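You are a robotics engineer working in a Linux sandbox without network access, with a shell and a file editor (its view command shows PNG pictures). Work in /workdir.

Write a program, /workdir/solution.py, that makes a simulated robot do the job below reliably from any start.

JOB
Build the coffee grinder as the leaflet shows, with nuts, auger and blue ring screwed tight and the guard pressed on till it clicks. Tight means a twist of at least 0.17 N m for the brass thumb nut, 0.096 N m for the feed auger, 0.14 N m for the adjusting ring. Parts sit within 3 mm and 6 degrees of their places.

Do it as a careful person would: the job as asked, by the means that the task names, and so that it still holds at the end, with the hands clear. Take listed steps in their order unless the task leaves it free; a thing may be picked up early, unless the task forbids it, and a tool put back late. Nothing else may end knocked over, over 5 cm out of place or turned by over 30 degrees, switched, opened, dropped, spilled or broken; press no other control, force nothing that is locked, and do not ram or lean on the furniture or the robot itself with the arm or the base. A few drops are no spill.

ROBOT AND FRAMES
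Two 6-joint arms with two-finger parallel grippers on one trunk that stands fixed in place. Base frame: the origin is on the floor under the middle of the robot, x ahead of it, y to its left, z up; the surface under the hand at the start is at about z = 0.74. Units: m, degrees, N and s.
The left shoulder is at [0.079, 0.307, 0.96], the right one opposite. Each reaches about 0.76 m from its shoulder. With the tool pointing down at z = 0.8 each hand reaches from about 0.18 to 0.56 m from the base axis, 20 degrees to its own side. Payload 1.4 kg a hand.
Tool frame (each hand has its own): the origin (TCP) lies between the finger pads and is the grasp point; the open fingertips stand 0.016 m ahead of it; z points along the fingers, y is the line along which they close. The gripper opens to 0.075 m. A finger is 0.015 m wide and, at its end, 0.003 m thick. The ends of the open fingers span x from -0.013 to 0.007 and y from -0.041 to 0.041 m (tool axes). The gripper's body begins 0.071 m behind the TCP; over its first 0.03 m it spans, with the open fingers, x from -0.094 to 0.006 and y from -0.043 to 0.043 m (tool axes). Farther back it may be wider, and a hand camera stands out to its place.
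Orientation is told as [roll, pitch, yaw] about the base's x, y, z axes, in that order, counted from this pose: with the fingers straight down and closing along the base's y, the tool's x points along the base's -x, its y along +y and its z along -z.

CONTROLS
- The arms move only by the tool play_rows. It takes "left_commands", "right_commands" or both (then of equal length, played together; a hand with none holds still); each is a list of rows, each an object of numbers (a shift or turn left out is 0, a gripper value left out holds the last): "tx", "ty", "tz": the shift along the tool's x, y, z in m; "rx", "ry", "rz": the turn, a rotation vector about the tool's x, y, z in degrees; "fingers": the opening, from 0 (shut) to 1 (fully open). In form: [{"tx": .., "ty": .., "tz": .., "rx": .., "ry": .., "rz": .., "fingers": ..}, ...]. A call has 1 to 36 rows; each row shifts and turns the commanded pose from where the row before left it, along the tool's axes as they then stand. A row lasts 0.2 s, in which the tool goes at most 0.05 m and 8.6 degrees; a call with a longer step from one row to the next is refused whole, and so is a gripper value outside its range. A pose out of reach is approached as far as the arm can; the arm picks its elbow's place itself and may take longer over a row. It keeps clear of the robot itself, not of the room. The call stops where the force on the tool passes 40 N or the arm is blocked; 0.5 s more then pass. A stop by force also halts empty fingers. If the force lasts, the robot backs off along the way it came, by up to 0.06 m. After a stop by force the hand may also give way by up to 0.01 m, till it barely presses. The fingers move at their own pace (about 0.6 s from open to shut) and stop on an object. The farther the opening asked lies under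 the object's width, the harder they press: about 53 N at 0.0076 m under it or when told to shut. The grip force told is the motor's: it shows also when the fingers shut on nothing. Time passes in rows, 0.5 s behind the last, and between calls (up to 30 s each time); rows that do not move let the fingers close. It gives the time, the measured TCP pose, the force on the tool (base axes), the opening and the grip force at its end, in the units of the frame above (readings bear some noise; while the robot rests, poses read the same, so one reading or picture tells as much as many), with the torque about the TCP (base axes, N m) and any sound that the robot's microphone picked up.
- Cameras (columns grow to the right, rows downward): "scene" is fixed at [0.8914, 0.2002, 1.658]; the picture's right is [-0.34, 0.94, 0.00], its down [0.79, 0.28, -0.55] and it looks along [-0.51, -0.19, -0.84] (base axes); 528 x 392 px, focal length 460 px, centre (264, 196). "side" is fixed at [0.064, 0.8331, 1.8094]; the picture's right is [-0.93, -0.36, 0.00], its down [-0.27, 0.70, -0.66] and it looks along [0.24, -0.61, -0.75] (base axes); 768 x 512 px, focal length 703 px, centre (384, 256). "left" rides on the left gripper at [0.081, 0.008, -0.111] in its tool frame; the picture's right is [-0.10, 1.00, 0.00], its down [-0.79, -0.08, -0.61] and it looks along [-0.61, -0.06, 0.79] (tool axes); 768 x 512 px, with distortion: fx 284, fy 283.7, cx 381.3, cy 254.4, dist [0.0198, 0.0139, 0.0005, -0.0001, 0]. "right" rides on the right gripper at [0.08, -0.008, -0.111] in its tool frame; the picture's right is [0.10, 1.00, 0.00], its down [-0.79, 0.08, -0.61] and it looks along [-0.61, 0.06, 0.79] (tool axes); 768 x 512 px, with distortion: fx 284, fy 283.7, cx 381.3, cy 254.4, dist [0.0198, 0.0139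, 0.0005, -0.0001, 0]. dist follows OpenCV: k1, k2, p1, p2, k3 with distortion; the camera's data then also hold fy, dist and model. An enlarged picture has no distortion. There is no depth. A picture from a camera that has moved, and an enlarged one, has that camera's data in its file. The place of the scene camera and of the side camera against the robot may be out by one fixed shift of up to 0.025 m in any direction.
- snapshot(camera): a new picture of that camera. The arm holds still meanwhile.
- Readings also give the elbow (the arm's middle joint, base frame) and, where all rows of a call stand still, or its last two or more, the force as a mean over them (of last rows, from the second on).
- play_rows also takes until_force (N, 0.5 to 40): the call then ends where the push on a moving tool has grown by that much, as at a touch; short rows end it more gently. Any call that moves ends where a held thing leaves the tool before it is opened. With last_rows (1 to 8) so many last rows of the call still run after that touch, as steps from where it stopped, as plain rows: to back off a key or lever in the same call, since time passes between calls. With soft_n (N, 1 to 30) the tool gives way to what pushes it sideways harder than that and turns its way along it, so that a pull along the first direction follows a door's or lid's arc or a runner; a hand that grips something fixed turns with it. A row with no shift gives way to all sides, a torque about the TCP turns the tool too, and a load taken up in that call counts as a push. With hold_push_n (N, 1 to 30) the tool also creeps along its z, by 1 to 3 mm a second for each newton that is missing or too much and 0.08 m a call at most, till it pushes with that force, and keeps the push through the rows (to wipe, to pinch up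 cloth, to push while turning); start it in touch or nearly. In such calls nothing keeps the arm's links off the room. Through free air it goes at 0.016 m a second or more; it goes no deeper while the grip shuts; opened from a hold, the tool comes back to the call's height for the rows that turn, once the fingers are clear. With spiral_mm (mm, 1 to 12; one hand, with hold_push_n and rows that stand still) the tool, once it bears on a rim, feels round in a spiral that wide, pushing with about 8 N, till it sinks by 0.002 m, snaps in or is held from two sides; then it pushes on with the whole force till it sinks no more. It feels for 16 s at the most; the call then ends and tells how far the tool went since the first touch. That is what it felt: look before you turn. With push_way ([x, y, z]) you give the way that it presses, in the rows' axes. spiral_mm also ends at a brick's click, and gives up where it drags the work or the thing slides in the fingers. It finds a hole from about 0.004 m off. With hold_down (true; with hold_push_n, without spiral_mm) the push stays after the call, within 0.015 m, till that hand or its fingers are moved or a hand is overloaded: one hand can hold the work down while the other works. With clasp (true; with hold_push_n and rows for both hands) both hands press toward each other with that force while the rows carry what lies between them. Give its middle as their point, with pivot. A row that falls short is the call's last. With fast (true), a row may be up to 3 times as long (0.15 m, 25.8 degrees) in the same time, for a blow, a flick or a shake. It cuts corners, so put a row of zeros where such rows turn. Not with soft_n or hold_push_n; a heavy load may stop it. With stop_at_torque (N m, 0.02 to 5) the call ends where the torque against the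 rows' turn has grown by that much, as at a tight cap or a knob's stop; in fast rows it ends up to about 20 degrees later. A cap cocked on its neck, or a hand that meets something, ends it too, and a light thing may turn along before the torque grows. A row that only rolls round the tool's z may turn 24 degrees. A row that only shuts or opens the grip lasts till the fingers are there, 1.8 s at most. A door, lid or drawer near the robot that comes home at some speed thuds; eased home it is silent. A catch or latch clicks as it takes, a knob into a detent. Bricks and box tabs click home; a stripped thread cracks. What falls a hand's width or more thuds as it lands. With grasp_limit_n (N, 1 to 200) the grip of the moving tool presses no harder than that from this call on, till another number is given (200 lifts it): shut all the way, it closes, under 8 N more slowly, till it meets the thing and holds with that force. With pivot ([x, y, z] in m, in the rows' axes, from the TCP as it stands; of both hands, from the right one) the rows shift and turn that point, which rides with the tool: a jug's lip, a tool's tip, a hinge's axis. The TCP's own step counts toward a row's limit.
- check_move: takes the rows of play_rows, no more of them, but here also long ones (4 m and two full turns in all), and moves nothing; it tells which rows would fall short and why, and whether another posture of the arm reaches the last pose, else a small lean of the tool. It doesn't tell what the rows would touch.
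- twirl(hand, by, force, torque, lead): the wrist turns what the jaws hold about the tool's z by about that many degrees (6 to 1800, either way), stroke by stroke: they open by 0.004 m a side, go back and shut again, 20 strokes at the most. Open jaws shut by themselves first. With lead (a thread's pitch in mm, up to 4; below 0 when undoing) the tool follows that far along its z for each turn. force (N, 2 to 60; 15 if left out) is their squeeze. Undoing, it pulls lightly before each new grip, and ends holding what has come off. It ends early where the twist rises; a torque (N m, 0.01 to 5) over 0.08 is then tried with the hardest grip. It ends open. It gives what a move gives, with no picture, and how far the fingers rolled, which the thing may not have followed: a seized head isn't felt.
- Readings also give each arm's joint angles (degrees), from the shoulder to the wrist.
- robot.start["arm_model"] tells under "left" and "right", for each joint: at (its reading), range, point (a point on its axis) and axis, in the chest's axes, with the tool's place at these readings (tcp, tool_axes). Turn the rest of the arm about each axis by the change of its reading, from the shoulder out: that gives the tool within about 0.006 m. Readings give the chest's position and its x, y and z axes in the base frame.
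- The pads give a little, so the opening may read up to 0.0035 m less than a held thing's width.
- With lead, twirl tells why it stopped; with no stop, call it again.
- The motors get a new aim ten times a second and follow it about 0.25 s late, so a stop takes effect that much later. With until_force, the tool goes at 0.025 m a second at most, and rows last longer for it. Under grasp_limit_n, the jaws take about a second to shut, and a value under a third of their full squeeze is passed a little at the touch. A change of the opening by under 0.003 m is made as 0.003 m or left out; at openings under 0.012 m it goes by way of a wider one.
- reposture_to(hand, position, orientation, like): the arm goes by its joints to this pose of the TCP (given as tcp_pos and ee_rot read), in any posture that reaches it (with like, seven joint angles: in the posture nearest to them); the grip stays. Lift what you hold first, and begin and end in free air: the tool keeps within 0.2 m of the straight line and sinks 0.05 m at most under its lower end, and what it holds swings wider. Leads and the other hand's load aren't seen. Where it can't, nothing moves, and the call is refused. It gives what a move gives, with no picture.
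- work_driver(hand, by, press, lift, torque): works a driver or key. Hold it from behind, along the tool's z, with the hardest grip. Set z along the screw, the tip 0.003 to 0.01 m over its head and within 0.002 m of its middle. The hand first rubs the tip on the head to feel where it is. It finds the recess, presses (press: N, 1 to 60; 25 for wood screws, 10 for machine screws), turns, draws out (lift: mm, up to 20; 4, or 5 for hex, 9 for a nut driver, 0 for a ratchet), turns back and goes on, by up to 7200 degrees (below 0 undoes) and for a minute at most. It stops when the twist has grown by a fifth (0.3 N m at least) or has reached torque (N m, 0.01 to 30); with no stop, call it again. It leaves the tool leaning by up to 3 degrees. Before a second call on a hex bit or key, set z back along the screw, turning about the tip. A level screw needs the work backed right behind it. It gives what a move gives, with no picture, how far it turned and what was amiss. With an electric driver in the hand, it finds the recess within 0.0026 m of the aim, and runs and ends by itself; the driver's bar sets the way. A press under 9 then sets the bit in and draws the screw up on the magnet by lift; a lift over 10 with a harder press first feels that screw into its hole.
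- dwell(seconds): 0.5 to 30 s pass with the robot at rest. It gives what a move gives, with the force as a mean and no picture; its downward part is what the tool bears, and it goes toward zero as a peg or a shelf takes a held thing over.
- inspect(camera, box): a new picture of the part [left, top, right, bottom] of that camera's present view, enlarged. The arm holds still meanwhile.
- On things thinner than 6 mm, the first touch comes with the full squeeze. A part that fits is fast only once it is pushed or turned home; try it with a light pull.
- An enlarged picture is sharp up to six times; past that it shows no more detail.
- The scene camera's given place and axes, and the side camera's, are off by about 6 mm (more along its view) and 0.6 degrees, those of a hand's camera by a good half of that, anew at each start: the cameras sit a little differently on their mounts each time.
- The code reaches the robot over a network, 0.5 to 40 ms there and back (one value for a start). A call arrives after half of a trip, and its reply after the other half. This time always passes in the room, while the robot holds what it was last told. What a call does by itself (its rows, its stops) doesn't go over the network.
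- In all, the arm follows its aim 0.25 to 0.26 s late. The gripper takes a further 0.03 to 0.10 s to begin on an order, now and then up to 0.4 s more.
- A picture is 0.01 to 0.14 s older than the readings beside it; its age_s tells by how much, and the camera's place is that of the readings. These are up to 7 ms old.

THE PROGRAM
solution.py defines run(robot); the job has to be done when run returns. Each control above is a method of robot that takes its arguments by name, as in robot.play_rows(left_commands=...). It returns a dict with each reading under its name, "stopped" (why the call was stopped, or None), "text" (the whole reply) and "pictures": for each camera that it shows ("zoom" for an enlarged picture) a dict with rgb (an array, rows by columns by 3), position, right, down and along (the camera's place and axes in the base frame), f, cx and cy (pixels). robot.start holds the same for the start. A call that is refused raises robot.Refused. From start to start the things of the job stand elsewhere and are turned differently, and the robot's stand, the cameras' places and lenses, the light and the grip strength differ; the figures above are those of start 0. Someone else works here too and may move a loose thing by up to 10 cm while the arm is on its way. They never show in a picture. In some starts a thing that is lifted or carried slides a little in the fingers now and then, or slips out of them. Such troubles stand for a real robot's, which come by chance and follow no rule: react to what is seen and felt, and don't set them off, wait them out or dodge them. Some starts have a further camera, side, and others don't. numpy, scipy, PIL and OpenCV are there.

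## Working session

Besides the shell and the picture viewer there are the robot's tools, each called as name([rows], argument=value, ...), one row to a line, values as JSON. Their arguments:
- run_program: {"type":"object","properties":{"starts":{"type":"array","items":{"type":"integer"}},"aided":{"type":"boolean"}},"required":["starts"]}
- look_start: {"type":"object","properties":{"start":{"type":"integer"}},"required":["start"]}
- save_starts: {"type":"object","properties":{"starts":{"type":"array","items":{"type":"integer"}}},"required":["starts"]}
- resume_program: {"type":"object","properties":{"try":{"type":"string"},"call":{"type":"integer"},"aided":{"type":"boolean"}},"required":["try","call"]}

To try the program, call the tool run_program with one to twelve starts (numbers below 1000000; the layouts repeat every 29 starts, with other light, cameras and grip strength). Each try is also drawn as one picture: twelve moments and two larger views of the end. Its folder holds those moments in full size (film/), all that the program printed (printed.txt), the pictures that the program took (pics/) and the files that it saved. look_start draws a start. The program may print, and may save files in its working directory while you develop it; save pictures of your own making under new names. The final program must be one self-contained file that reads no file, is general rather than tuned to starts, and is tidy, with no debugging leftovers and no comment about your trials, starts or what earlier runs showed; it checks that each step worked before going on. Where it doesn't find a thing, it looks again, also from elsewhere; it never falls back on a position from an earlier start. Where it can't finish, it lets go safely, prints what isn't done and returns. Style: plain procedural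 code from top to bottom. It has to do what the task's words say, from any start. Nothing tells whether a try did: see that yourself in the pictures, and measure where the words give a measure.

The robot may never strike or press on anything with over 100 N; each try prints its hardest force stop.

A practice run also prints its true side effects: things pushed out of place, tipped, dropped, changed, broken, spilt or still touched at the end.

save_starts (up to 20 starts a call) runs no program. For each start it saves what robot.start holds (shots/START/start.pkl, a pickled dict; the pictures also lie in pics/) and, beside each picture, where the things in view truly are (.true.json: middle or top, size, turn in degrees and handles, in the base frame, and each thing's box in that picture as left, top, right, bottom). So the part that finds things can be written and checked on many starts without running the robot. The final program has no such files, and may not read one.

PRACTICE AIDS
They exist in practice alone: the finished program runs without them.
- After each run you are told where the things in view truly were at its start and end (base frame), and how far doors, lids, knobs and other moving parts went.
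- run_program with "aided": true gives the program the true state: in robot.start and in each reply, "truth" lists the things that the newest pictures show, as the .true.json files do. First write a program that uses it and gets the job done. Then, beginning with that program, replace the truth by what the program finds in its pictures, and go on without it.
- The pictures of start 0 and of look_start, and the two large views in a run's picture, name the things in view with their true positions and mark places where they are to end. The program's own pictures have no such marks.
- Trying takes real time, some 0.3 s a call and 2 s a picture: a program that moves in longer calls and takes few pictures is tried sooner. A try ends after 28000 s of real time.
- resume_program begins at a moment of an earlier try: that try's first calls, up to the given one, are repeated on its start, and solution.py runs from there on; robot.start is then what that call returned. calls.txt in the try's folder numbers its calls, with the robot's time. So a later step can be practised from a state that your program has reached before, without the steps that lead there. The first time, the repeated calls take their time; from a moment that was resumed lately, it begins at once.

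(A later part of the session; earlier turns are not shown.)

```bash
cd /workdir; cat src/80_job*; cat dev/lg.sh
```

```text
# ---------------------------------------------------------------- the job

def locate(kind, number):
    """The handiest loose part of a kind, freshly looked at."""
    for attempt in range(6):
        items = [item for item in loose() if item.kind is kind]
        if items:
            item = min(items, key=lambda item: slant(item.pose) + norm((item.pose - seat_of(kind, number))[:3, 3]))
            before = thing(kind, item.pose)
            if study(item) > 0.27 - 0.02 * attempt:
                return item
            job.things.remove(item)
            job.lost.append(before)
        near = items and flat_length(centre_of(before) - job.base.pose[:3, 3]) < 0.16
        item = find_perched(kind) if near or attempt else None
        if item:
            return item
        search(kind)
    raise Failed("the %s isn't found" % kind.name)


def stage(item, way):
    take(item, way)
    set_down(way.arm, way.place @ way.grasp)
    item.refused = []


def fetch(kind, number):
    """Takes a part in a grasp that suits its place, setting it down on the way where that helps."""
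    for stagings in range(5):
        item = locate(kind, number)
        way = plan(item, seat_of(kind, number), kind.entry)
        cost = way.cost - 2 * stagings if way else np.inf
        detour = plan_staging(item, number, cost) if cost > 3.5 else None
        if detour:
            stage(item, detour)
        elif way:
            take(item, way)
            return way
        elif item.score < 0.45:
            job.lost.append(thing(kind, item.pose))
            search(kind)
        elif stagings % 2:
            nudge(item)
    raise Failed("no hand can bring the %s to its place" % kind.name)


def recover():
    """Puts back what a hand still holds and gets the hands clear of the work."""
    for arm in job.arms:
        item = arm.held
        if item and item is not job.base and arm.opening > arm.grip_width - 3 * MM:
            rise(arm)
            set_down(arm, item.home)
        elif item or headroom(arm, hand_pose(arm)) < 8 * MM:
            arm.width = max(arm.width * bool(item), arm.opening)
            if item:
                let_go(arm)
                item.pose = righted(item.kind, item.pose)
            set_fingers(arm, arm.width + 5 * MM)
            withdraw(arm)


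def persist(step, *arguments):
    """Tries a step again and again, clearing up after each mishap."""
    for arm in job.arms:
        arm.wariness = 0.0
    for _ in range(7):
        try:
            recover()
            if job.base_lost:
                search(BASE)
            return step(*arguments)
        except (Failed, job.robot.Refused, ValueError, IndexError, ArithmeticError, cv2.error) as mishap:
            print("Trying again:", mishap)
    raise Failed("the tries are used up")


def base_goal():
    """The spot in the lane between the boards where both arms can work on the base, and the ground it sweeps on the way."""
    start, beside = job.base.pose[:3, 3], beside_boards(job.cells)
    inland = cv2.distanceTransform(job.table, cv2.DIST_L2, 5) * 4 * MM
    lane = (inland > 0.105) & between_boards(job.cells) & (beside > 0.105) & (beside < 0.2)
    lane &= (job.cells[..., 0] > 0.385) & (job.cells[..., 0] < start[0])
    reach = sum(np.maximum(flat_length(job.cells - arm.square[0]), 0.43) for arm in job.arms) / 2
    cost = reach + 3 * np.maximum(BASE.radius + 20 * MM - beside, 0) + 0.15 * flat_length(job.cells - start)
    best = np.unravel_index(np.where(lane, cost, np.inf).argmin(), cost.shape)
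    goal = np.array([*job.cells[best][:2], TABLE])
    if not lane[best] or np.mean([max(span(arm, start), 0.45) for arm in job.arms]) < reach[best] + 0.035:
        return None, None
    along = np.clip(dot((job.cells - start)[..., :2], (goal - start)[:2]) / flat_length(goal - start) ** 2, 0, 1)
    return goal, flat_length(job.cells - start - along[..., None] * (goal - start)) < BASE.radius + 6 * MM


def drag(goal):
    """Draws the base over the table by its shaft."""
    way = plan(job.base, shifted(job.base.pose, (goal - job.base.pose[:3, 3]) * [1, 1, 0]))
    if way is None:
        return
    take(job.base, way)
    job.base_lost = True
    arm, shaft = way.arm, carried(job.base.grasp, BASE.grips[0, :3])
    start = hand_pose(arm)
    whole = (goal - carried(start, shaft)) * [1, 1, 0]
    for _ in range(12):
        done = dot(carried(hand_pose(arm), shaft) - carried(start, shaft), unit(whole))
        if done > norm(whole) - 12 * MM:
            break
        glide(arm, shifted(start, unit(whole) * min(done + 35 * MM, norm(whole))), push=unit(whole) * 11)
    let_go(arm)
    withdraw(arm)
    job.base.pose = frame(None, [*carried(job.base.pose, BASE.grips[0, :3])[:2], TABLE])
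    study_base()


def bring_base():
    """Draws the base into good reach of both arms, after clearing its way."""
    goal, zone = base_goal()
    if goal is None:
        return
    for item in sorted(loose(), key=lambda item: -item.kind.radius):
        if zone[cell_of(carried(item.pose, item.kind.hull))].any():
            if study(item) < 0.25:
                job.lost.append(thing(item.kind, item.pose))
                search(item.kind)
                raise Failed("the %s isn't where it was" % item.kind.name)
            way = plan_staging(item, 0, np.inf, zone)
            if way:
                stage(item, way)
    study_base()
    drag(goal)


def fit_part(kind, number):
    """Puts one part on, unless it is on already, and screws or presses it home."""
    seat = seat_of(kind, number)
    on = [item for item in built() if item.kind is kind and flat_length((item.pose - seat)[:3, 3]) < 10 * MM]
    if on:
        item, arm = on[0], min(job.arms, key=lambda arm: span(arm, seat[:3, 3]))
        travel(arm, viewpoint(arm, seat[:3, 3] + kind.middle, 0, 0.07), OPEN)
        watch(arm, seat[:3, 3])
        height = confirm(arm, item, number, kind.entry)
    else:
        way = fetch(kind, number)
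        item = way.arm.held
        height = put_on(way, number)
    tried = []
    if kind.tight:
        height = screw(item, number)
    while kind.push and len(tried) < 2 and (height > 2 * MM or kind is GUARD and not job.clicked):
        height = press(item, number, height, tried)
    if abs(height) > 3.5 * MM and kind is not SPRING or kind is GUARD and not job.clicked:
        raise Failed("the %s isn't home" % kind.name)


def start_up(robot):
    job.robot, job.random = robot, np.random.default_rng(1)
    job.arms = [make_arm(name, robot.start) for name in ("right", "left")]
    job.base = thing(BASE, np.eye(4))
    job.base.seat = np.eye(4)
    job.things, job.fittings, job.lost, job.tours = [], [], [], 0
    job.clicked, job.base_lost = False, False
    take_readings(robot.start)
    for arm in job.arms:
        arm.lens = make_view(arm, robot.start["pictures"][arm.name])
    for arm in job.arms:
        anchor(arm)


def run(robot):
    start_up(robot)
    steps = [(kind, number) for kind in LEAFLET for number in range(len(kind.seats))]
    try:
        persist(survey)
        persist(bring_base)
        while steps:
            persist(fit_part, *steps[0])
            steps.pop(0)
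    except Failed:
        print("Not done:", ", ".join(kind.name for kind, _ in steps))
    try:
        persist(lambda: [park(arm) for arm in job.arms])
    except Failed:
        print("The hands could not be parked.")
    if not steps:
        print("The grinder is built.")
#!/bin/bash
# lg.sh run from to [width]
awk -v a=$2 -v b=$3 '$1+0>=a && $1+0<=b' /workdir/runs/*$1*/log.txt | grep -v 'NEW KEYS' | sed -E "s/(left|right) joints allow a turn about the tool's z of: \[[^]]*\]//; s/the commanded pose is now the measured one//g; s/ t[0-9]+ r[0-9]+ / /; s/  +/ /g; s/-0\. /0 /g; s/0\. /0 /g" | cut -c1-${4:-190}
```

```bash
cd /workdir; cat src/70_work.py
```

```text
# ---------------------------------------------------------------- handling parts

def seat_of(kind, number):
    """Where a part belongs, going by the part that it rests on."""
    host = {SPRING: CHAMBER, CARRIER: CHAMBER, BURR: CARRIER, RING: CARRIER, GASKET: RING, GUARD: RING}.get(kind)
    if host is None:
        return job.base.pose @ kind.seats[number]
    under = parts_of(host)[0].seat
    under = frame(turn(UP * heading(under[:, 0])), under[:3, 3])
    return job.base.pose @ under @ inverse(host.seats[0]) @ kind.seats[number]


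def take(item, way):
    arm, kind, grasp = way.arm, item.kind, way.grasp
    item.pose = way.pick @ grasp
    item.refused.append((arm, way.pick))
    anchor(arm)
    descend_to(arm, shifted(way.pick, UP * 25 * MM), way.width + SPARE)
    view, radius = look_at(arm, ball(centre_of(item), extent(kind) + 16 * MM)), extent(kind) + kind.height / 2
    spread = (2.5 * MM, 2.5 * MM, 0.8 * MM, 1 * DEG, 1 * DEG, 2 * DEG)
    starts = item.pose, slid(kind.solids, item.pose, view, centre_of(item), extent(kind), 7 * MM)
    cover = solids_of(each for each in built() if each is not item)
    found = max((fit(kind.solids, pose, [view], radius, fine_grains(kind), spread, cover, 0.05 * MM) for pose in starts),
                key=lambda guess: guess.score)
    if found.score < 0.45 * item.score:
        raise Failed("the %s isn't under the hand" % kind.name)
    item.pose = found.pose
    pick = item.pose @ inverse(grasp)
    glide(arm, shifted(pick, UP * 12 * MM), learn=True)
    settle(arm, shifted(pick, UP * 12 * MM), UP * TIP, tolerance(1.5, 4, 2.5, 3), 3)
    glide(arm, pick)
    settle(arm, pick, UP * TIP, tolerance(2, 1.3, 3, 3), 3)
    set_fingers(arm, (way.width - 6 * MM) * (kind is GASKET), kind.squeeze)
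    if abs(arm.opening - way.width + 1 * MM) > 3.5 * MM and kind is not GASKET:
        raise Failed("the fingers missed the %s" % kind.name)
    item.grasp, item.home = inverse(hand_pose(arm)) @ item.pose, item.pose
    item.grasp[1, 3] = grasp[1, 3]
    arm.held, arm.width, arm.grip_width = item, way.width, arm.opening
    if kind is not BASE:
        rise(arm)


def rise(arm, pace=1):
    """Lifts the hand straight up; if it is over what is built, then clear of that."""
    pose = hand_pose(arm)
    top = max(carried(item.pose, item.kind.hull)[:, 2].max() for item in built())
    needed = (top + 8 * MM - hand_points(arm, pose)[:, 2].min()) * (flat_length(pose[:3, 3] - job.base.pose[:3, 3]) < 0.09)
    follow(arm, nearest_joints(arm, [shifted(pose, UP * height) for height in np.linspace(0, max(needed, 28 * MM), 5)[1:]]), pace=pace)


def set_down(arm, pose):
    """Sets the held part on the ground."""
    item = arm.held
    goal = pose @ inverse(item.grasp)
    descend_to(arm, shifted(goal, UP * 22 * MM))
    glide(arm, shifted(goal, UP * 5 * MM), learn=True)
    glide(arm, shifted(goal, -UP * 2 * MM))
    settle(arm, shifted(goal, -UP * 1 * MM), item.grasp[:3, 3], tolerance(20, 2, 4, 20), 2)
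    let_go(arm)
    item.pose = righted(item.kind, item.pose)
    withdraw(arm)


def lined_up(arm, seat):
    """The tool's pose that puts the held part on seat with the least turn."""
    item = arm.held
    spin = heading((inverse(seat) @ hand_pose(arm) @ item.grasp)[:, 0])
    if item.kind.folds:
        spin -= wrap(spin, 2 * np.pi / item.kind.folds)
    return seat @ frame(turn(UP * spin)) @ inverse(item.grasp)


def height_over(arm, seat):
    return (hand_pose(arm) @ arm.held.grasp)[2, 3] - seat[2, 3]


def shoulder_sink(arm, point):
    """How a point of the tool moves for each radian that the shoulder alone lets it down."""
    pose, points, axes = chain(arm, true_joints(arm))
    return cross(axes[1], carried(pose, point) - points[1])


def sink(arm, point, depth):
    """Lets the hand down, or up, by the shoulder alone, as far as it goes without force."""
    end = carried(hand_pose(arm), point)[2] - depth
    for more in np.array([0, 1.5, 3]) * MM * np.sign(depth):
        left = carried(hand_pose(arm), point)[2] - end
        if left * np.sign(depth) < 2.5 * MM or (more > 0 and arm.force[2] > 4):
            return
        follow(arm, [true_joints(arm) + np.eye(6)[1] * (left + more) / -shoulder_sink(arm, point)[2]])


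def aim_over(arm, seat):
    """Sets the part where the shoulder alone will lower it onto its pin."""
    kind, foot = arm.held.kind, arm.held.grasp[:3, 3]
    slope = shoulder_sink(arm, foot)
    slope /= -slope[2]
    shear = np.eye(6)
    shear[:2, 2] = slope[:2]
    goal = shifted(lined_up(arm, seat), UP * (kind.entry - 1 * MM) - slope * (HOVER + 1 * MM))
    spin = np.clip(0.6 * MM / kind.radius / DEG, 0, 3) if kind.folds else 20
    if norm((goal - hand_pose(arm))[:3, 3]) > 7 * MM:
        glide(arm, goal, learn=True)
    return settle(arm, goal, foot, tolerance(0.7, 3, 2.5 if kind.radius > 20 * MM else 4, spin) @ shear, 8)


def on_pin(arm):
    """Whether something holds the part back as the wrist sways it to and fro along the gap between the fingers."""
    foot, aim = arm.held.grasp[:3, 3], arm.aim.copy()
    pose, points, axes = chain(arm, true_joints(arm))
    start, ways, sway = carried(pose, foot), [], np.zeros(6)
    sway[3:5] = unit(np.linalg.solve(jacobian(start, points, axes)[:2, 3:5], cross(UP, pose[:3, 1])[:2])) * 2.3 * DEG
    for side in (1, -1):
        send(arm, [aim + side * sway / 2, aim + side * sway])
        ways.append(flat_length(carried(hand_pose(arm), foot) - start))
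    send(arm, [aim])
    return max(ways) < 4.5 * MM


def has_entered(arm, number):
    """Whether the held part, let down, is on its pin or in its bore. Where something stopped it, the pictures tell."""
    kind = arm.held.kind
    if height_over(arm, seat_of(kind, number)) < max(kind.entry - 4.5 * MM, 1.5 * MM) and arm.force[2] < 2.5 and not kind.tight:
        return kind is not SPRING or on_pin(arm)
    follow(arm, [true_joints(arm)])
    sight_held(arm, True)
    offset = (hand_pose(arm) @ arm.held.grasp - seat_of(kind, number))[:3, 3]
    depth = kind.entry - offset[2]
    return depth > 2 * MM and flat_length(offset) < np.interp(depth / MM, (3.5, 4, 6), (2, 2.6, 3.3)) * MM


def enter(arm, number):
    """Gets the held part onto its pin or into its bore."""
    item, kind = arm.held, arm.held.kind
    for attempt, aside in enumerate(np.array([0, 0.6, 1.6, -1.4, 3, -2.6]) * MM):
        if sight_held(arm, attempt % 3 > 0) < (0.42 if kind is GASKET else 0.15):
            raise Failed("the %s isn't seen in the fingers" % kind.name)
        seat = seat_of(kind, number)
        aim_over(arm, shifted(seat, aside * unit(cross(UP, hand_pose(arm)[:3, 1]))))
        sink(arm, item.grasp[:3, 3], height_over(arm, seat) - max(kind.entry - 7 * MM, -1 * MM))
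        if has_entered(arm, number):
            return seat_of(kind, number)
        glide(arm, shifted(hand_pose(arm), UP * (kind.entry + HOVER + 3 * MM - height_over(arm, seat))))
    raise Failed("the %s doesn't go onto its place" % kind.name)


def let_go(arm):
    """Opens the fingers; where they meet something in opening, then a little higher."""
    item = arm.held
    item.pose, arm.held = hand_pose(arm) @ item.grasp, None
    follow(arm, [true_joints(arm)])
    for _ in range(4):
        set_fingers(arm, arm.width + 5 * MM)
        if arm.opening > arm.width:
            break
        set_fingers(arm, arm.opening - 3.5 * MM)
        sink(arm, UP * TIP, -5 * MM)
    return item


def withdraw(arm):
    rise(arm, 1.5)
    set_fingers(arm, OPEN)


def confirm(arm, item, number, highest):
    """Looks, if need be from other sides too, whether a part is on its pin. Tells how far it stands over its seat."""
    for yaw in (None, -50, 50):
        seat = seat_of(item.kind, number)
        if yaw:
            travel(arm, viewpoint(arm, seat[:3, 3] + item.kind.middle, yaw * DEG, 0.07), OPEN)
        height, score = sight_seated(arm, item, seat, 0, item.kind.entry if yaw else highest)
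        if score > (0.34 if item.kind in (CONE, AUGER) else 0.4):
            return height
    item.seat = None
    raise Failed("the %s isn't on its place" % item.kind.name)


def put_on(way, number):
    """Brings the held part to its place and lets it slide down there."""
    arm = way.arm
    item, kind, job.clicked = arm.held, arm.held.kind, False
    descend_to(arm, shifted(way.place @ way.grasp @ inverse(item.grasp), UP * (kind.entry + 12 * MM)))
    watch(arm, way.place[:3, 3] + UP * kind.entry / 2)
    seat = enter(arm, number)
    if kind is GASKET:
        # The fingers squeeze the gasket narrower than its ring, so they have to open above that.
        for height in (5.5 * MM, 4.5 * MM, 5.5 * MM):
            sink(arm, item.grasp[:3, 3], height_over(arm, seat) - height)
    else:
        glide(arm, shifted(lined_up(arm, seat), UP * max(way.stop or -1 * MM, kind.release)))
    let_go(arm)
    drop = item.pose[2, 3] - seat[2, 3]
    item.pose = shifted(item.pose, -UP * drop)
    item.seat = inverse(job.base.pose) @ item.pose
    withdraw(arm)
    return confirm(arm, item, number, max(drop, 0) + 3 * MM)


def press_plan(item, top, opening, avoid):
    """The handiest arm and pose that set both fingertips on a part's top, turned away from the poses to avoid."""
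    poses = GRASP_TURNS.copy()
    corner = poses[..., :3, 2] * TIP - poses[..., :3, 0] * np.clip(poses[..., 2:3, 0] * 0.1, -5 * MM, 5 * MM)
    poses[..., :3, 3] = top - corner
    costs = np.array([strain(arm, poses, opening, 30 * MM, 2 * DEG) for arm in job.arms])
    costs += ((LEANS - 11 * DEG) / (15 * DEG)) ** 2 + sum(3 * (poses[..., :3, 1] @ bad[:3, 1]) ** 2 for bad in avoid)
    cloud = cloud_near(top, item)
    for k in np.argsort(costs.ravel())[:400]:
        index = np.unravel_index(k, costs.shape)
        if np.isfinite(costs[index]) and room_at(poses[index[1:]], opening, cloud) > 1.5 * MM:
            return job.arms[index[0]], poses[index[1:]]
    raise Failed("no hand can press on the %s" % item.kind.name)


def press(item, number, height, avoid):
    """Presses a part down with the fingertips, harder and harder, until it clicks or the force is spent."""
    kind, seat, opening = item.kind, seat_of(item.kind, number), 2 * item.kind.crown - 2 * MM
    arm, pose = press_plan(item, seat[:3, 3] + UP * (height + kind.crown_height), opening, avoid)
    avoid.append(pose)
    descend_to(arm, shifted(pose, UP * 20 * MM), OPEN)
    watch(arm, seat[:3, 3])
    pose = shifted(pose, -UP * height)
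    height = confirm(arm, item, number, kind.entry)
    pose = shifted(pose, (seat_of(kind, number) - seat)[:3, 3] + UP * height)
    set_fingers(arm, opening)
    glide(arm, shifted(pose, UP * 4 * MM), learn=True)
    settle(arm, shifted(pose, UP * 4 * MM), UP * TIP, tolerance(1.3, 2.5, 3, 8), 4)
    glide(arm, shifted(pose, -UP * 1 * MM))
    for force in np.arange(5, 2 * kind.push, 4.5):
        low = (hand_pose(arm) - pose)[2, 3]
        stopped = glide(arm, shifted(pose, UP * (low - 1 * MM)), push=-UP * force, may_stop=True)
        if stopped or job.clicked or arm.force[2] > kind.push:
            break
    follow(arm, [true_joints(arm)])
    withdraw(arm)
    return confirm(arm, item, number, max(height, 0) + 2 * MM)


def nudge(item):
    """Draws a part that the fingers can't get round into the open, with the fingertips on its top."""
    points, centre = carried(item.pose, item.kind.hull), centre_of(item)
    cloud, room = cloud_near(centre, item), item.kind.radius + 20 * MM
    away = max((level(angle) * 24 * MM for angle in SPINS), key=lambda way: min(flat_length(cloud - centre - way).min(), room)
               - 0.3 * min(span(arm, centre + way) for arm in job.arms))
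    arm, pose = press_plan(item, points[np.argmax(points[:, 2] - 0.1 * flat_length(points - centre))], 0, [])
    descend_to(arm, shifted(pose, UP * 12 * MM), 0)
    glide(arm, shifted(pose, UP * 3 * MM), learn=True)
    settle(arm, shifted(pose, UP * 3 * MM), UP * TIP, tolerance(1.5, 2, 4, 10), 3)
    for goal in (pose, shifted(pose, away)):
        glide(arm, goal, push=-UP * 3)
    withdraw(arm)
    item.pose = shifted(item.pose, away * 0.7)


def stroke_plan(item, low):
    """The longest run of tool poses, clockwise round a seated part, along which the fingers can hold it."""
    table, widths, dislike = grasp_table(item.kind)
    cloud, best = cloud_near(low, item), None
    for arm in sorted(job.arms, key=lambda arm: span(arm, low)):
        for poses, width, extra in zip(frame(None, low) @ table[:3], widths, dislike[:, 0, 0]):
            cost = strain(arm, poses, width, item.kind.entry + 10 * MM)
            for lean in np.flatnonzero((LEANS > -1 * DEG) & (LEANS < 51 * DEG)):
                run = []
                for spin in range(2 * len(SPINS), 0, -1):
                    pose = poses[spin % len(SPINS), lean]
                    fits = np.isfinite(cost[spin % len(SPINS), lean]) and room_at(pose, width + 10 * MM, cloud) > 3 * MM
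                    run = run + [pose] if fits else []
                    merit = min(len(run), 42) - 4 * extra - LEANS[lean] / (5 * DEG) - 20 * span(arm, low)
                    if len(run) > 3 and (best is None or merit > best.merit):
                        best = Record(arm=arm, merit=merit, poses=run, width=width, low=low)
    if best is None:
        raise Failed("no hand can turn the %s" % item.kind.name)
    return best


def tighten(arm, item, axis, wide):
    """With a firm grip, turns on in small steps until the wrist bears well over the twist that is asked for."""
    set_fingers(arm, 0, 40)
    start, joints, aim = hand_pose(arm), true_joints(arm), arm.aim.copy()
    wanted, angle, twist = 1.5 * item.kind.tight + 0.08, 0.0, -0.1
    while twist < wanted and angle < 50 * DEG:
        angle += max((wanted + 0.06 - twist) / STIFFNESS[5], 1.2 * DEG)
        send(arm, [aim + joint_path(arm, [turned(start, -UP * angle, axis)])[0] - joints])
        twist = (arm.torque[2] + (abs(arm.aim[5] - arm.joints[5]) - arm.lag[:, 5].mean()) * STIFFNESS[5]) / 2
    follow(arm, [true_joints(arm)])
    set_fingers(arm, wide)
    if twist < wanted:
        glide(arm, start)
    return twist >= wanted


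def rewind(arm, path):
    follow(arm, path[:np.argmin(np.abs(path[:, 5] - true_joints(arm)[5])) + 1][::-1], learn=True, pace=2.9)


def screw(item, number):
    """Screws a part down by light strokes, whose slip spares the thread, and then tightens it."""
    kind, seat = item.kind, seat_of(item.kind, number)
    run = stroke_plan(item, seat[:3, 3])
    arm, wide, height = run.arm, run.width + 10 * MM, item.pose[2, 3] - seat[2, 3]
    descend_to(arm, shifted(run.poses[0], UP * (height + 25 * MM)), wide)
    watch(arm, seat[:3, 3])
    height, _ = sight_seated(arm, item, seat, height, kind.entry)
    advance, met = kind.pitch * len(run.poses) / len(SPINS), False
    for stroke, spent in enumerate(np.arange(-height, height + 6 * MM + 3 * advance, advance), 1):
        seat, near = seat_of(kind, number), 2.2 * MM + 0.25 * max(spent, 0)
        poses = [shifted(pose, seat[:3, 3] - run.low + UP * max(height, 0)) for pose in run.poses]
        path = joint_path(arm, poses)
        if stroke == 1:
            glide(arm, poses[0], learn=True)
        if settle(arm, poses[0], UP * TIP, tolerance(2.2 - 0.7 * met, 1.6, 5, 10), 2) > 5:
            raise Failed("the fingers are caught beside the %s" % kind.name)
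        if met and height < near and tighten(arm, item, seat[:3, 3], wide):
            withdraw(arm)
            return confirm(arm, item, number, 3 * MM)
        set_fingers(arm, 0, kind.stroke_grip)
        stop = {"stop_at_torque": 0.07} if height < near + advance and not met else {}
        met = follow(arm, path, push=-UP * 2, pace=2, may_stop=True, **stop) or height < -1 * MM
        set_fingers(arm, wide)
        rewind(arm, path)
        height -= advance
        if met or stroke % max(4, 80 // len(poses)) == 0:
            height, _ = sight_seated(arm, item, seat, max(height, 0), max(height, 0) + 3 * MM)
    raise Failed("the %s doesn't screw down" % kind.name)
```

```bash
cd /workdir; cat src/60_look.py; cat src/36_parts.py
```

```text
# ---------------------------------------------------------------- looking

SURVEY = [(0.32, 0.44, 0.93, 10, -5, 0), (0.45, 0.48, 0.92, 75, 10, 0), (0.47, 0.42, 0.93, -20, 15, 14),
          (0.47, 0.32, 0.93, 85, 0, -10), (0.56, 0.30, 0.92, 5, 28, -10), (0.52, 0.13, 0.92, 25, 25, 5),
          (0.45, 0.20, 0.93, -90, 0, 0), (0.42, 0.04, 0.92, -45, 10, 15), (0.38, 0.08, 0.93, 50, 0, 0),
          (0.29, 0.18, 0.91, 15, -18, -10)]


def tour(arm, stray=0.0):
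    """Pictures of the arm's half of the table from many sides; stray varies the viewpoints."""
    views = []
    for x, y, z, yaw, lean, roll in SURVEY:
        pose = tool_pose([x, arm.side * y, z], arm.side * yaw * DEG, lean * DEG, arm.side * roll * DEG)
        varied = turned(shifted(pose, job.random.uniform(-stray, stray, 3) * [1, 1, 0]),
                        UP * job.random.uniform(-stray, stray) * 10, pose[:3, 3])
        travel(arm, varied if postures(arm, varied)[1] > 0 else pose, OPEN, pace=2)
        views.append(look(arm))
    park(arm)
    return views


def survey():
    """Finds the arms' true geometry, the boards, the base and the parts."""
    views = [arm.lens for arm in job.arms]
    for arm in job.arms:
        park(arm)
    for arm in job.arms:
        views += tour(arm)
        seat_camera(arm, [view for view in views if view.arm is arm])
    pairs = matched_rays(views)
    calibrate(views, pairs)
    map_ground(views)
    job.things = [job.base]
    middle = np.mean([board.pose[:3, 3] for board in job.boards], 0)
    find_base(views, [middle + [ahead, 0, 0] for ahead in (-0.03, 0.05, 0.13)], 0.045)
    find_parts(views, LARGE)
    recalibrate(views, pairs)
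    job.fittings = [thing(kind, board.pose @ frame(None, np.array([x, y, 8]) * MM))
                    for board, fittings in zip(job.boards, BOARD_FITTINGS) for kind, x, y in fittings]
    find_parts(views, SMALL)
    job.tours += 1
    if job.tours < 3 and np.median([item.rating for item in job.things]) < 0.35:
        raise Failed("the parts aren't seen clearly")


def search(kind):
    """Looks over the table again, from other viewpoints, and finds the base and all loose parts afresh."""
    job.tours += 1
    if job.tours > 16:
        raise Failed("the %s isn't found" % kind.name)
    views = [view for arm in job.arms for view in tour(arm, 0.04)]
    job.things = built()
    find_base(views, [job.base.pose[:3, 3] + [x, y, 0] for x, y in ((0, 0), (-0.06, -0.06), (-0.06, 0.06), (0.06, -0.06), (0.06, 0.06))], 0.05)
    kinds = LARGE + SMALL
    find_parts(views, sorted(kinds, key=lambda other: other is not kind) if job.tours % 2 else kinds)


def ball(centre, radius):
    return centre + unit(np.random.default_rng(0).normal(size=(60, 3))) * radius


def solids_of(items):
    return [solid for item in items for solid in placed(item.kind.solids, item.pose)]


def fine_grains(kind):
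    return (2, 1.2, 0.7, 0.45) if kind.radius > 35 * MM else (1.2, 0.7, 0.4, 0.25)


def views_round(point, radius, distance):
    """Enlarged pictures of a place from two sides."""
    arm, views = min(job.arms, key=lambda arm: span(arm, point)), []
    yaws = (np.array([-40, 40]) + job.random.uniform(-12, 12)) * DEG
    for yaw in yaws[::-1] if arm.side * arm.joints[5] < 0 else yaws:
        travel(arm, viewpoint(arm, point, yaw, distance), OPEN, pace=2)
        views.append(look_at(arm, ball(point, radius)))
    return views


def study(item):
    """Looks at a loose part closely, in doubt a second time. Tells how well the pictures bear it out."""
    for _ in range(2):
        merit = recognise(item, views_round(centre_of(item), extent(item.kind) + 16 * MM, 0.06 + 0.8 * item.kind.radius))
        if not 0.17 < merit < 0.38:
            break
    return merit


def study_base():
    centre = job.base.pose[:3, 3].copy()
    views = views_round(centre + UP * 30 * MM, 0.13, 0.16)
    find_base(views, [centre], 0.015)
    move_base(fit(BASE.solids, job.base.pose, views, 0.16, (1.2, 0.8), LYING_FLAT, slack=0.7 * MM).pose)


def rest_height(kind, pose):
    """How far a part's lowest point lies over the ground, or over its pegs."""
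    points = carried(pose, kind.hull)
    height = np.min(points[:, 2] - ground_height(points))
    return height - 7 * MM * (kind in (WASHER, PADDLE, CONE) and height > 3.5 * MM)


def righted(kind, pose):
    """The nearest pose in which a part stands or lies on flat ground."""
    pose = turned(pose, -unit(cross(UP, pose[:3, 2])) * wrap(slant(pose), np.pi / 2), carried(pose, kind.middle))
    return shifted(pose, -UP * rest_height(kind, pose))


def at_rest(kind, found, views):
    """A fit, or one that rests flat on the ground if the pictures bear that out nearly as well."""
    flat = best_fit(kind, [righted(kind, found.pose)], views, fine_grains(kind), RESTING, slack=0.7 * MM)
    on_edge = abs(beside_boards(carried(found.pose, kind.middle))) < kind.radius + 2 * MM
    return flat if flat.score > found.score * (0.93 if on_edge else 0.75) else found


def bore_shade(kind, pose, views):
    """Whether the pictures are dark where the pose puts the mouth of a nut's or an auger's bore, and not on the auger's dome."""
    rings = np.array([level(angle) * radius * MM for radius in (1.2, 2.6, 5.1, 6.2) for angle in SPINS[::3]])
    slips = np.mgrid[-1:2, -1:2, -4:5].reshape(3, -1, 1).T.swapaxes(0, 1) * MM * (kind is AUGER)
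    total = 0
    for view in views:
        facing = unit(carried(inverse(pose), view.pose[:3, 3]) - kind.middle)[2]
        pixels = pixels_of(view, carried(pose, slips + rings + UP * kind.height * (facing > 0)))
        mouth, rim = np.split(np.log(sample(view.rgb, pixels).sum(-1) + 30.0), 2, 1)
        if kind is NUT:
            shade = np.clip(rim.mean() - mouth.mean(), -0.1, 0.9) - 0.22
        else:
            darkness = np.max(np.percentile(rim, 25, 1) - np.percentile(mouth, 75, 1))
            shade = -2 * np.sign(facing) * np.clip(darkness - 0.21, -0.15, 0.3)
        total += shade * max(abs(facing) - 0.25, 0)
    return total


def recognise(item, views):
    """Finds from close pictures where a loose part is and how it lies."""
    kind, centre, grains = SPRING_CLOSE_UP if item.kind is SPRING else item.kind, centre_of(item), fine_grains(item.kind)
    scans = scan(kind, edge_patches(views, centre, extent(kind) + 10 * MM, grains[1] * MM), centre, 8 * MM)
    poses = [item.pose]
    for tilt in (0, *kind.tilts):
        poses += [pose for _, pose in scans if abs(slant(pose) - tilt * DEG) < DEG][:2 if tilt else 1]
    best = best_fit(kind, poses, views, grains, LYING_ANYHOW, slack=0.7 * MM)
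    if best.score < 0.46 and scans:
        wider = best_fit(kind, [pose for _, pose in scans[:16]], views, grains, LYING_ANYHOW, slack=0.7 * MM)
        best = wider if wider.score > best.score + 0.04 else best
    best = at_rest(kind, best, views)
    if kind in (NUT, AUGER):
        flipped = best.pose @ turned(np.eye(4), [np.pi, 0, 0], UP * kind.hull[:, 2].mean())
        flipped = at_rest(kind, best_fit(kind, [flipped], views, grains, LYING_ANYHOW, slack=0.7 * MM), views)
        best = max(best, flipped, key=lambda guess: guess.score + bore_shade(kind, guess.pose, views))
    item.pose, item.score = shifted(best.pose, UP * max(TABLE - carried(best.pose, kind.hull)[:, 2].min(), 0)), best.score
    return rating(kind, best, views)


def fit_assembly(view, point, cover, skip):
    """Where a picture shows the base with what is built on it."""
    solids = [solid for item in built() if item is not skip for solid in placed(item.kind.solids, item.seat)]
    start = frame(turn(UP * heading(job.base.pose[:, 0])), [*job.base.pose[:2, 3], TABLE])
    spread = (4 * MM, 4 * MM, 1 * MM, 0.3 * DEG, 0.3 * DEG, 2 * DEG)
    near = fit(solids, start, [view], 0.16, (1.2, 0.6), spread, cover, slack=0.01 * MM)
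    if near.score > 0.56:
        return near
    start = slid(solids, start, view, point, 0.12, 14 * MM, cover)
    sight = point - view.pose[:3, 3]
    start = shifted(start, sight * (TABLE - start[2, 3]) / sight[2] * (sight[2] < -0.6 * norm(sight)))
    far = fit(solids, start, [view], 0.16, (1.2, 0.6), spread, cover, slack=0.01 * MM)
    return far if far.score > near.score else near


def align(view, found):
    """Shifts a view so that the assembly, as found in it, comes to lie where it is known to be."""
    change = job.base.pose @ inverse(found.pose)
    view.pose, view.hand = change @ view.pose, change @ view.hand


def views_of_assembly():
    """Steep pictures of all that is built, by both hands, made to agree on it."""
    centre, views = job.base.pose[:3, 3] + UP * 35 * MM, []
    for arm in job.arms:
        for yaw in (35 * DEG, -35 * DEG):
            for pose in list(viewpoints(arm, centre, yaw, (0.14, 0.18), (5, 15, 25, 35, 45)))[:1]:
                travel(arm, pose, OPEN, pace=2)
                view = look_at(arm, ball(centre, 0.12))
                found = fit_assembly(view, centre, (), None)
                if found.score > 0.3:
                    align(view, found) if views else move_base(found.pose)
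                    views.append(view)
        park(arm)
    return views


def relief(cells, step):
    """The height of the ground, or of what is built there, over a grid."""
    heights = np.float32(ground_height(cells))
    points = np.concatenate([carried(item.pose, item.kind.hull) for item in built()])
    np.maximum.at(heights, tuple(np.int32(np.rint((points - cells[0, 0])[:, :2] / step)).T), points[:, 2])
    return cv2.morphologyEx(heights, cv2.MORPH_CLOSE, np.ones((3, 3))) if step < 3.5 * MM else heights


def landing_heights(body, heights, step):
    """For each cell of a relief, how high the middle of a body comes to lie that is let down there."""
    index = np.int32(np.rint(body[:, :2] / step))
    reach = np.abs(index).max()
    underside = np.ones((2 * reach + 1, 2 * reach + 1))
    np.minimum.at(underside, tuple((index + reach).T), body[:, 2])
    return -grey_erosion(-heights, footprint=underside < 1, structure=-underside, mode="nearest")


def perching_turns(kind):
    tilts = {0: (0, 12, 24, 38, 55, 72, 90), 1: (0, 14, 28), 3: (0, 14, 28, 45)}[kind.folds] + (120, 150, 180) * (kind in (NUT, AUGER))
    spins = {0: [0], 1: range(0, 360, 12), 3: range(0, 120, 15)}[kind.folds]
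    return [turn(level(side) * tilt * DEG) @ turn(UP * spin * DEG) for tilt in tilts for spin in spins
            for side in np.linspace(0, 2 * np.pi, int(16 * np.sin(tilt * DEG) ** 0.5) or 1, endpoint=False)]


def perches(kind, views):
    """Lets a part's shape down on the assembly, everywhere and in many tilts. Gives the poses with the best outlines."""
    step, centre = max(1.8 * MM, kind.radius / 12), job.base.pose[:3, 3]
    cells = grid(centre - 0.135, centre + 0.135, step, 0)
    heights, parts = relief(cells, step), edge_patches(views, centre + UP * 35 * MM, 0.19, step / 1.5)
    for part in parts:
        pixels, normals = projected_edges(part, *outline(solids_of(built()), part.pose[:3, 3], 1.5 * part.grain))
        for way, seen in enumerate(part.maps):
            known = np.zeros_like(part.free)
            for pixel in np.int32(np.rint(pixels[np.abs(normals @ level(way * np.pi / 8)[:2]) > 0.85])).tolist():
                cv2.circle(known, pixel, 1, 1, -1)
            seen[known > 0] = np.minimum(seen[known > 0], 0.1)
    body = np.concatenate([grid(-kind.radius * np.ones(2), kind.radius * np.ones(2), step / 2, z).reshape(-1, 3)
                           for z in np.arange(0.5 * MM, kind.height, step / 2)])
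    body, found = body[clearance(kind.solids, body) < -0.3 * MM] - kind.middle, []
    for rotation in perching_turns(kind):
        cells[..., 2] = landing_heights(body @ rotation.T, heights, step)
        for tile in [tile.reshape(-1, 3) for band in np.array_split(cells, 6) for tile in np.array_split(band, 6, 1)]:
            middles = np.concatenate([tile, tile - UP * 3.5 * MM])
            pose = frame(rotation, middles.mean(0) - rotation @ kind.middle)
            scores = sum(outline_scores(kind, pose, part, pixel_moves(part, middles, middles.mean(0))) for part in parts)
            found.append((scores.max() / len(parts), shifted(pose, middles[scores.argmax()] - middles.mean(0))))
    return sorted(found, key=lambda pair: -pair[0])


def best_perch(kind, views):
    """The likeliest pose of a loose part on or beside the assembly."""
    cover, scans, found = solids_of(built()), [], []
    for score, pose in perches(kind, views)[:1500]:
        if len(scans) < 80 and sum(norm((pose - rival)[:3, 3]) < 8 * MM + kind.radius / 3 for _, rival in scans) < 5:
            scans.append((rating(kind, Record(score=score, pose=pose), views), pose))
    for _, pose in sorted(scans, key=lambda pair: -pair[0])[:12]:
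        guess = best_fit(kind, [pose], views, (2, 1.3, 0.8), LYING_ANYHOW, cover, 0.5 * MM)
        sunk = np.mean(clearance(cover, carried(guess.pose, kind.hull)) < -1.5 * MM)
        misses = sum(item.kind is kind and norm((item.pose - guess.pose)[:3, 3]) < 6 * MM for item in job.lost)
        guess.rating = rating(kind, guess, views) - 2 * sunk - 0.08 * misses
        found.append(guess)
    return max(found, key=lambda guess: guess.rating)


def find_perched(kind):
    """A lost part that has come to lie on the assembly or close beside it, or None."""
    views = views_of_assembly()
    found = best_perch(kind, views) if len(views) > 1 else None
    if found is None or found.rating < 0.3:
        return None
    item = altered(thing(kind, found.pose), score=found.score)
    job.things = [rival for rival in job.things if rival.kind is not kind or rival.seat is not None
                  or norm(centre_of(rival) - centre_of(item)) > 10 * MM] + [item]
    for offset in [(item.pose - seat_of(kind, number))[:3, 3] for number in range(len(kind.seats))]:
        if flat_length(offset) < 2 * MM and abs(offset[2] - kind.entry / 2) < kind.entry / 2 + 2 * MM and slant(item.pose) < 5 * DEG:
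            item.seat = inverse(job.base.pose) @ item.pose
            raise Failed("the %s has come to lie on its place" % kind.name)
    return item


def watch(arm, point):
    """Lets the other hand look on from its own side."""
    watcher = other(arm)
    hand = hand_pose(watcher)
    if angle_between(hand[:3, 2], point - hand[:3, 3]) < 14 * DEG and watcher.opening > 0.07:
        return
    for pose in viewpoints(watcher, point, -watcher.side * 25 * DEG, (0.27, 0.33, 0.4, 0.22, 0.17), (45, 35, 55, 25, 15)):
        if arms_apart(watcher, joint_path(watcher, [pose])[0], true_joints(arm)) > 0.1:
            return travel(watcher, pose, OPEN, polite=False, pace=2)
    park(watcher)


def two_views(arm, point, item):
    """Pictures of a part at the assembly by both hands, made to agree on what else is built."""
    hand = hand_pose(arm)
    cover = [gripper(hand, arm.opening)] + (placed(item.kind.solids, hand @ item.grasp) if arm.held else [])
    views = [look_at(eye, ball(point, max(item.kind.radius + 10 * MM, 55 * MM))) for eye in (arm, other(arm))]
    for view in views:
        found = fit_assembly(view, point, cover, item)
        view.score = found.score
        if view.arm is arm and found.score > 0.33:
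            move_base(found.pose)
        elif found.score > 0.3:
            align(view, found)
    if max(view.score for view in views) < 0.33:
        job.base_lost = True
        raise Failed("the base isn't where it was")
    return views


def sight_held(arm, touched):
    """Finds how a part that hangs over its seat sits in the fingers, and where the seat is.
    It may have slid down on the way, or up where it has touched."""
    item, kind = arm.held, arm.held.kind
    views = two_views(arm, carried(hand_pose(arm) @ item.grasp, -UP * 12 * MM), item)
    to_tool = inverse(views[0].hand)
    local = [altered(view, pose=to_tool @ view.pose, hand=to_tool @ view.hand) for view in views]
    cover = [gripper(np.eye(4), arm.opening)] + placed(solids_of(built()), to_tool)
    spread = (2.5 * MM, 0.6 * MM, 2.5 * MM, 2 * DEG, 6 * DEG, 3 * DEG)
    sight = unit((carried(item.grasp, kind.middle) - arm.mount[:3, 3]) * [1, 0, 1])
    solids = kind.solids
    if kind is GASKET:
        across = frame(turn(UP * (heading(item.grasp[1]) + np.pi / 2)))
        solids = [altered(solid, pose=across, squash=np.clip(arm.opening / arm.width, 0.5, 1)) for solid in solids]
    found = [fit(solids, shifted(item.grasp, shift * MM), local, extent(kind) + kind.height / 2, fine_grains(kind), spread,
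                 cover, 0.15 * MM) for shift in ((0 * UP, -3 * UP) if touched else (0 * UP, 5 * sight, 4 * UP))]
    best = max(found, key=lambda guess: (guess.score - 0.2) * guess.count ** 0.3 * (1.2 if guess is found[0] else 1))
    item.grasp = best.pose
    return best.score


def sight_seated(arm, item, seat, expected, highest):
    """Finds how far over its seat a part stands on its pin, and how clearly the pictures show it there."""
    kind = item.kind
    spin = heading((inverse(seat) @ item.pose)[:, 0]) * bool(kind.folds)
    place = inverse(job.base.pose) @ seat @ frame(turn(UP * spin))
    views = two_views(arm, seat[:3, 3] + kind.middle, item)
    cover = [gripper(hand_pose(arm), arm.opening)] + solids_of(each for each in built() if each is not item)
    spread, found = (0.25 * MM, 0.25 * MM, 1.5 * MM, 1.5 * DEG, 1.5 * DEG, 2 * DEG), []
    for heights in ([expected], np.arange(0, max(highest, 0) + 2.4 * MM, 2.5 * MM)):
        poses = [shifted(job.base.pose @ place, UP * height) for height in heights]
        found.append(best_fit(kind, poses, views, fine_grains(kind)[1:], spread, cover, 0.15 * MM))
    best = found[int(found[1].score > found[0].score + 0.06)]
    item.pose, item.seat = best.pose, inverse(job.base.pose) @ best.pose
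    return item.seat[2, 3] - place[2, 3], best.score

# ---------------------------------------------------------------- the grinder (sizes in mm, z up from each part's foot)

POSTS = (90, 210, 330)
STUDS = (0, 180)


def kind(name, colour, solids, seats=(), grips=(), entry=0, folds=0, tilts=(), spins=1, squeeze=20, flat_grips=()):
    """seats: (radius, angle, height) on the base; grips: (x, y, z, width); entry: how far it slides to its seat;
    folds: in how many turns it fits, 0 for any; tilts: how it may lie; spins: in how many turns a fit is begun;
    squeeze: the grip (N); flat_grips: which of the grips are on flats across x; colour: see colour_of."""
    hull = np.concatenate([carried(solid.pose, skin(solid)) for solid in solids])
    height = hull[:, 2].max()
    return Record(name=name, solids=solids, hull=hull, height=height, radius=np.hypot(*hull[:, :2].T).max(),
                  middle=UP * height / 2, entry=entry * MM, folds=folds, grips=np.array(grips) * MM, tilts=tilts,
                  colour=np.array(colour), flat_grips=flat_grips, outlines={}, tight=0, push=0, release=-1 * MM,
                  spins=np.arange(spins) * 2 * np.pi / spins, squeeze=squeeze,
                  seats=[frame(None, (level(angle * DEG) * radius + UP * z) * MM) for radius, angle, z in seats])


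TRAY = kind("board", (0, 0.35, -0.45), [block((-145, 145), (-135, 135), (0, 8), edges="t")], folds=2)

PEG = kind("peg", (0, 0.35, -0.45), [tube(2.5, 0, 0, 6)])
REST = kind("rest", (0, 0.35, -0.45), [block((-4, 4), (-12, 12), (0, 7)), tube(3.5, 0, 7, 11)])
BOARD_FITTINGS = ([(PEG, -110, y) for y in (-105, -60, -15)], [(REST, -100, 15), (REST, -10, -95), (REST, -20, -15)])

BASE = kind("grinder base", (0, 0, 0), [
    block((-95, 95), (-70, 70), (0, 12)), tube(36, 33, 12, 28, edges="tis"), tube(33, 0, 12, 16, edges=""),
    tube(9, 0, 16, 17, edges="t"), tube(4, 0, 17, 76.8, edges="s"), tube(4, 0, 76.8, 78, top=2.9, edges="t"),
    tube(15, 0, 13.5, 72, at=(0, 52, 27), lying=True, edges="bs"),
    tube(11, 0, -28.5, 13.5, at=(0, 52, 27), lying=True, edges="bs"),
    *[solid for spin in STUDS for solid in (
        tube(8, 0, 12, 28, at=(68, 0, 0), spin=spin, edges="tbs"), block((35, 61), (-2, 2), (12, 26), spin, "t"),
        tube(3, 0, 28, 42.3, at=(68, 0, 0), spin=spin, edges="s"),
        tube(3, 0, 42.3, 43.3, top=2, at=(68, 0, 0), spin=spin, edges="t"))]], grips=[(0, 0, 55, 8)], folds=1, squeeze=60)

GEAR = kind("drive gear", (0.2, 0.06, 0.06), [tube(30.1, 0, 0.2, 8.7), *bevelled(10, 4.4, 8.7, 19, 1.3, "ts")],
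            [(0, 0, 17)], [(0, 0, 16, 20)], 61, tilts=[13])

CHAMBER = kind("grinding chamber", (-1.47, 0.14, 0.03), [
    tube(36, 10, 0, 3.8), tube(29.8, 27.3, 3.8, 25.5, edges="tis"), tube(27.3, 16.5, 3.8, 10.5, edges="i"),
    block((-11, 11), (-54, -28), (9, 21)),
    *[solid for spin in STUDS for solid in (
        block((35, 59), (-8, 8), (0, 3.8), spin, "tb"), tube(11, 3.75, 0, 3.8, at=(68, 0, 0), spin=spin))],
    *[solid for spin in POSTS for solid in (
        block((28, 45), (-7, 7), (21, 25.4), spin), tube(2.5, 0, 25.4, 47.6, at=(38, 0, 0), spin=spin, edges="s"),
        tube(2.5, 0, 47.6, 48.7, top=1.5, at=(38, 0, 0), spin=spin, edges="t"))]],
    [(0, 0, 28)], [(0, 0, 22, 59.6), (0, -44, 17, 22), *[(*level(spin * DEG)[:2] * 38, 37, 5) for spin in POSTS]],
    15.3, 1, squeeze=35, flat_grips=[1])

NUT = kind("brass thumb nut", (-0.55, 0.34, -0.7), [*bevelled(12.25, 3.3, 4.7, 15, 0.8), tube(6.9, 3.3, 0, 4.7, edges="bsu")],
           [(68, spin, 31.8) for spin in STUDS], [(0, 0, 10, 24.4)], 11.5, tilts=[20, 48, 90, 180])

WASHER = kind("felt washer", (0.02, 0.15, -0.15), [tube(14.9, 4.5, 0.3, 4.7)], [(0, 0, 36)], [(0, 0, 3, 30)], 42)

PADDLE = kind("paddle wheel", (-0.32, -0.53, -0.39), [tube(24.8, 0, 0.3, 2.2), tube(9, 4.4, 2.2, 7.8, edges="i")],
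              [(0, 0, 41)], [(0, 0, 2, 50)], 37)

CONE = kind("cone burr", (-0.4, 0.1, -0.03), [tube(16.5, 0, 0.3, 7, edges="bs"), tube(16.7, 4.4, 7, 17.7, top=10.1, edges="tbis")],
            [(0, 0, 49)], [(0, 0, 5, 34)], 29, tilts=[20])

AUGER = kind("feed auger", (0.05, 0.08, 0.01), [
    tube(7.7, 4.2, 0, 10, edges="bsu"), tube(7.7, 0, 10, 19.8, edges="s"), tube(7.7, 0, 19.8, 22.1, top=5.6, edges="tbs"),
    coil(7.9, 2.9, 2, 18.5, 5)], [(0, 0, 67.3)], [(0, 0, 13, 18.5)], 10.7, tilts=[90], spins=5)

SPRING = kind("short spring", (-0.37, 0.16, -0.05), [tube(4.85, 3.2, 0.6, 13.4), tube(4.1, 3.9, 0, 14, edges="")],
              [(38, spin, 53.6) for spin in POSTS], [(0, 0, 12, 10)], 24, tilts=[90])
SPRING_CLOSE_UP = altered(SPRING, solids=[hoop(4, 2, z) for z in (1, 4, 7, 10, 13)], outlines={})

CARRIER = kind("burr carrier", (-0.9, 0.15, 0.01), [
    tube(26, 22, 0, 18), tube(25, 22, 18, 22.4, edges="ti"), tube(22, 18.7, 0, 3, edges="iu"),
    *[solid for spin in POSTS for solid in (
        block((25, 33), (-5, 5), (13.5, 18), spin, "tb"),
        tube(7.5, 3.05, 13.5, 18, at=(38, 0, 0), spin=spin, edges="tbisu"))]],
    [(0, 0, 54.3)], [(0, 0, 17, 52)], 8.9, 3)

BURR = kind("ring burr", (-0.47, 0.24, -0.14), [tube(20.5, 17.3, 0, 0.9, edges=""), *bevelled(21.4, 17.3, 0.9, 24, 1)],
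            [(0, 0, 57.5)], [(0, 0, 18, 42.8)], 19.3)

RING = kind("adjusting ring", (-0.94, -0.31, 0.62), [tube(29.4, 24.9, 0.3, 15.6), tube(24.9, 18, 9, 10.7, edges="i")],
            [(0, 0, 73.3)], [(0, 0, 12.5, 58.8)], 8.6)

GASKET = kind("hopper gasket", (-0.97, 1.0, -0.25), [tube(24.55, 17.85, 1, 9), tube(23.4, 19, 0, 10, edges="")],
              [(0, 0, 83.8)], [(0, 0, 8.5, 49)], 5.5, squeeze=6)

GUARD = kind("finger guard", (-1.45, 0.18, 0), [tube(29.3, 19.1, 0, 7.8), *bevelled(7.8, 0, 4, 23.7, 3, "ts")],
             [(0, 0, 90.3)], [(0, 0, 16, 16)], 6)

# Threads: the twist that counts as tight (N m), the pitch, and the grip (N) while running down.
for part, tight, pitch, stroke_grip in ((NUT, 0.17, 1, 8), (AUGER, 0.096, 1.25, 10), (RING, 0.14, 2, 6)):
    part.tight, part.pitch, part.stroke_grip, part.release = tight, pitch * MM, stroke_grip, part.entry - 7 * MM

# Where the fingertips press a part home: the radius and the height on it, and the most force (N).
for part, radius, height, force in ((GEAR, 8, 19, 8), (CHAMBER, 28.5, 25.5, 10), (WASHER, 8, 5, 6), (PADDLE, 8, 8, 6),
                                    (CONE, 8, 17.6, 8), (CARRIER, 23.5, 22.4, 8), (BURR, 20, 24, 8), (GASKET, 21, 10, 16),
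                                    (GUARD, 24, 7.5, 31)):
    part.crown, part.crown_height, part.push = radius * MM, height * MM, force

LARGE = [CHAMBER, GUARD, CARRIER, RING, GASKET, PADDLE, GEAR, BURR]
SMALL = [NUT, CONE, WASHER, AUGER, SPRING]
LEAFLET = [GEAR, CHAMBER, NUT, WASHER, PADDLE, CONE, AUGER, SPRING, CARRIER, BURR, RING, GASKET, GUARD]
```

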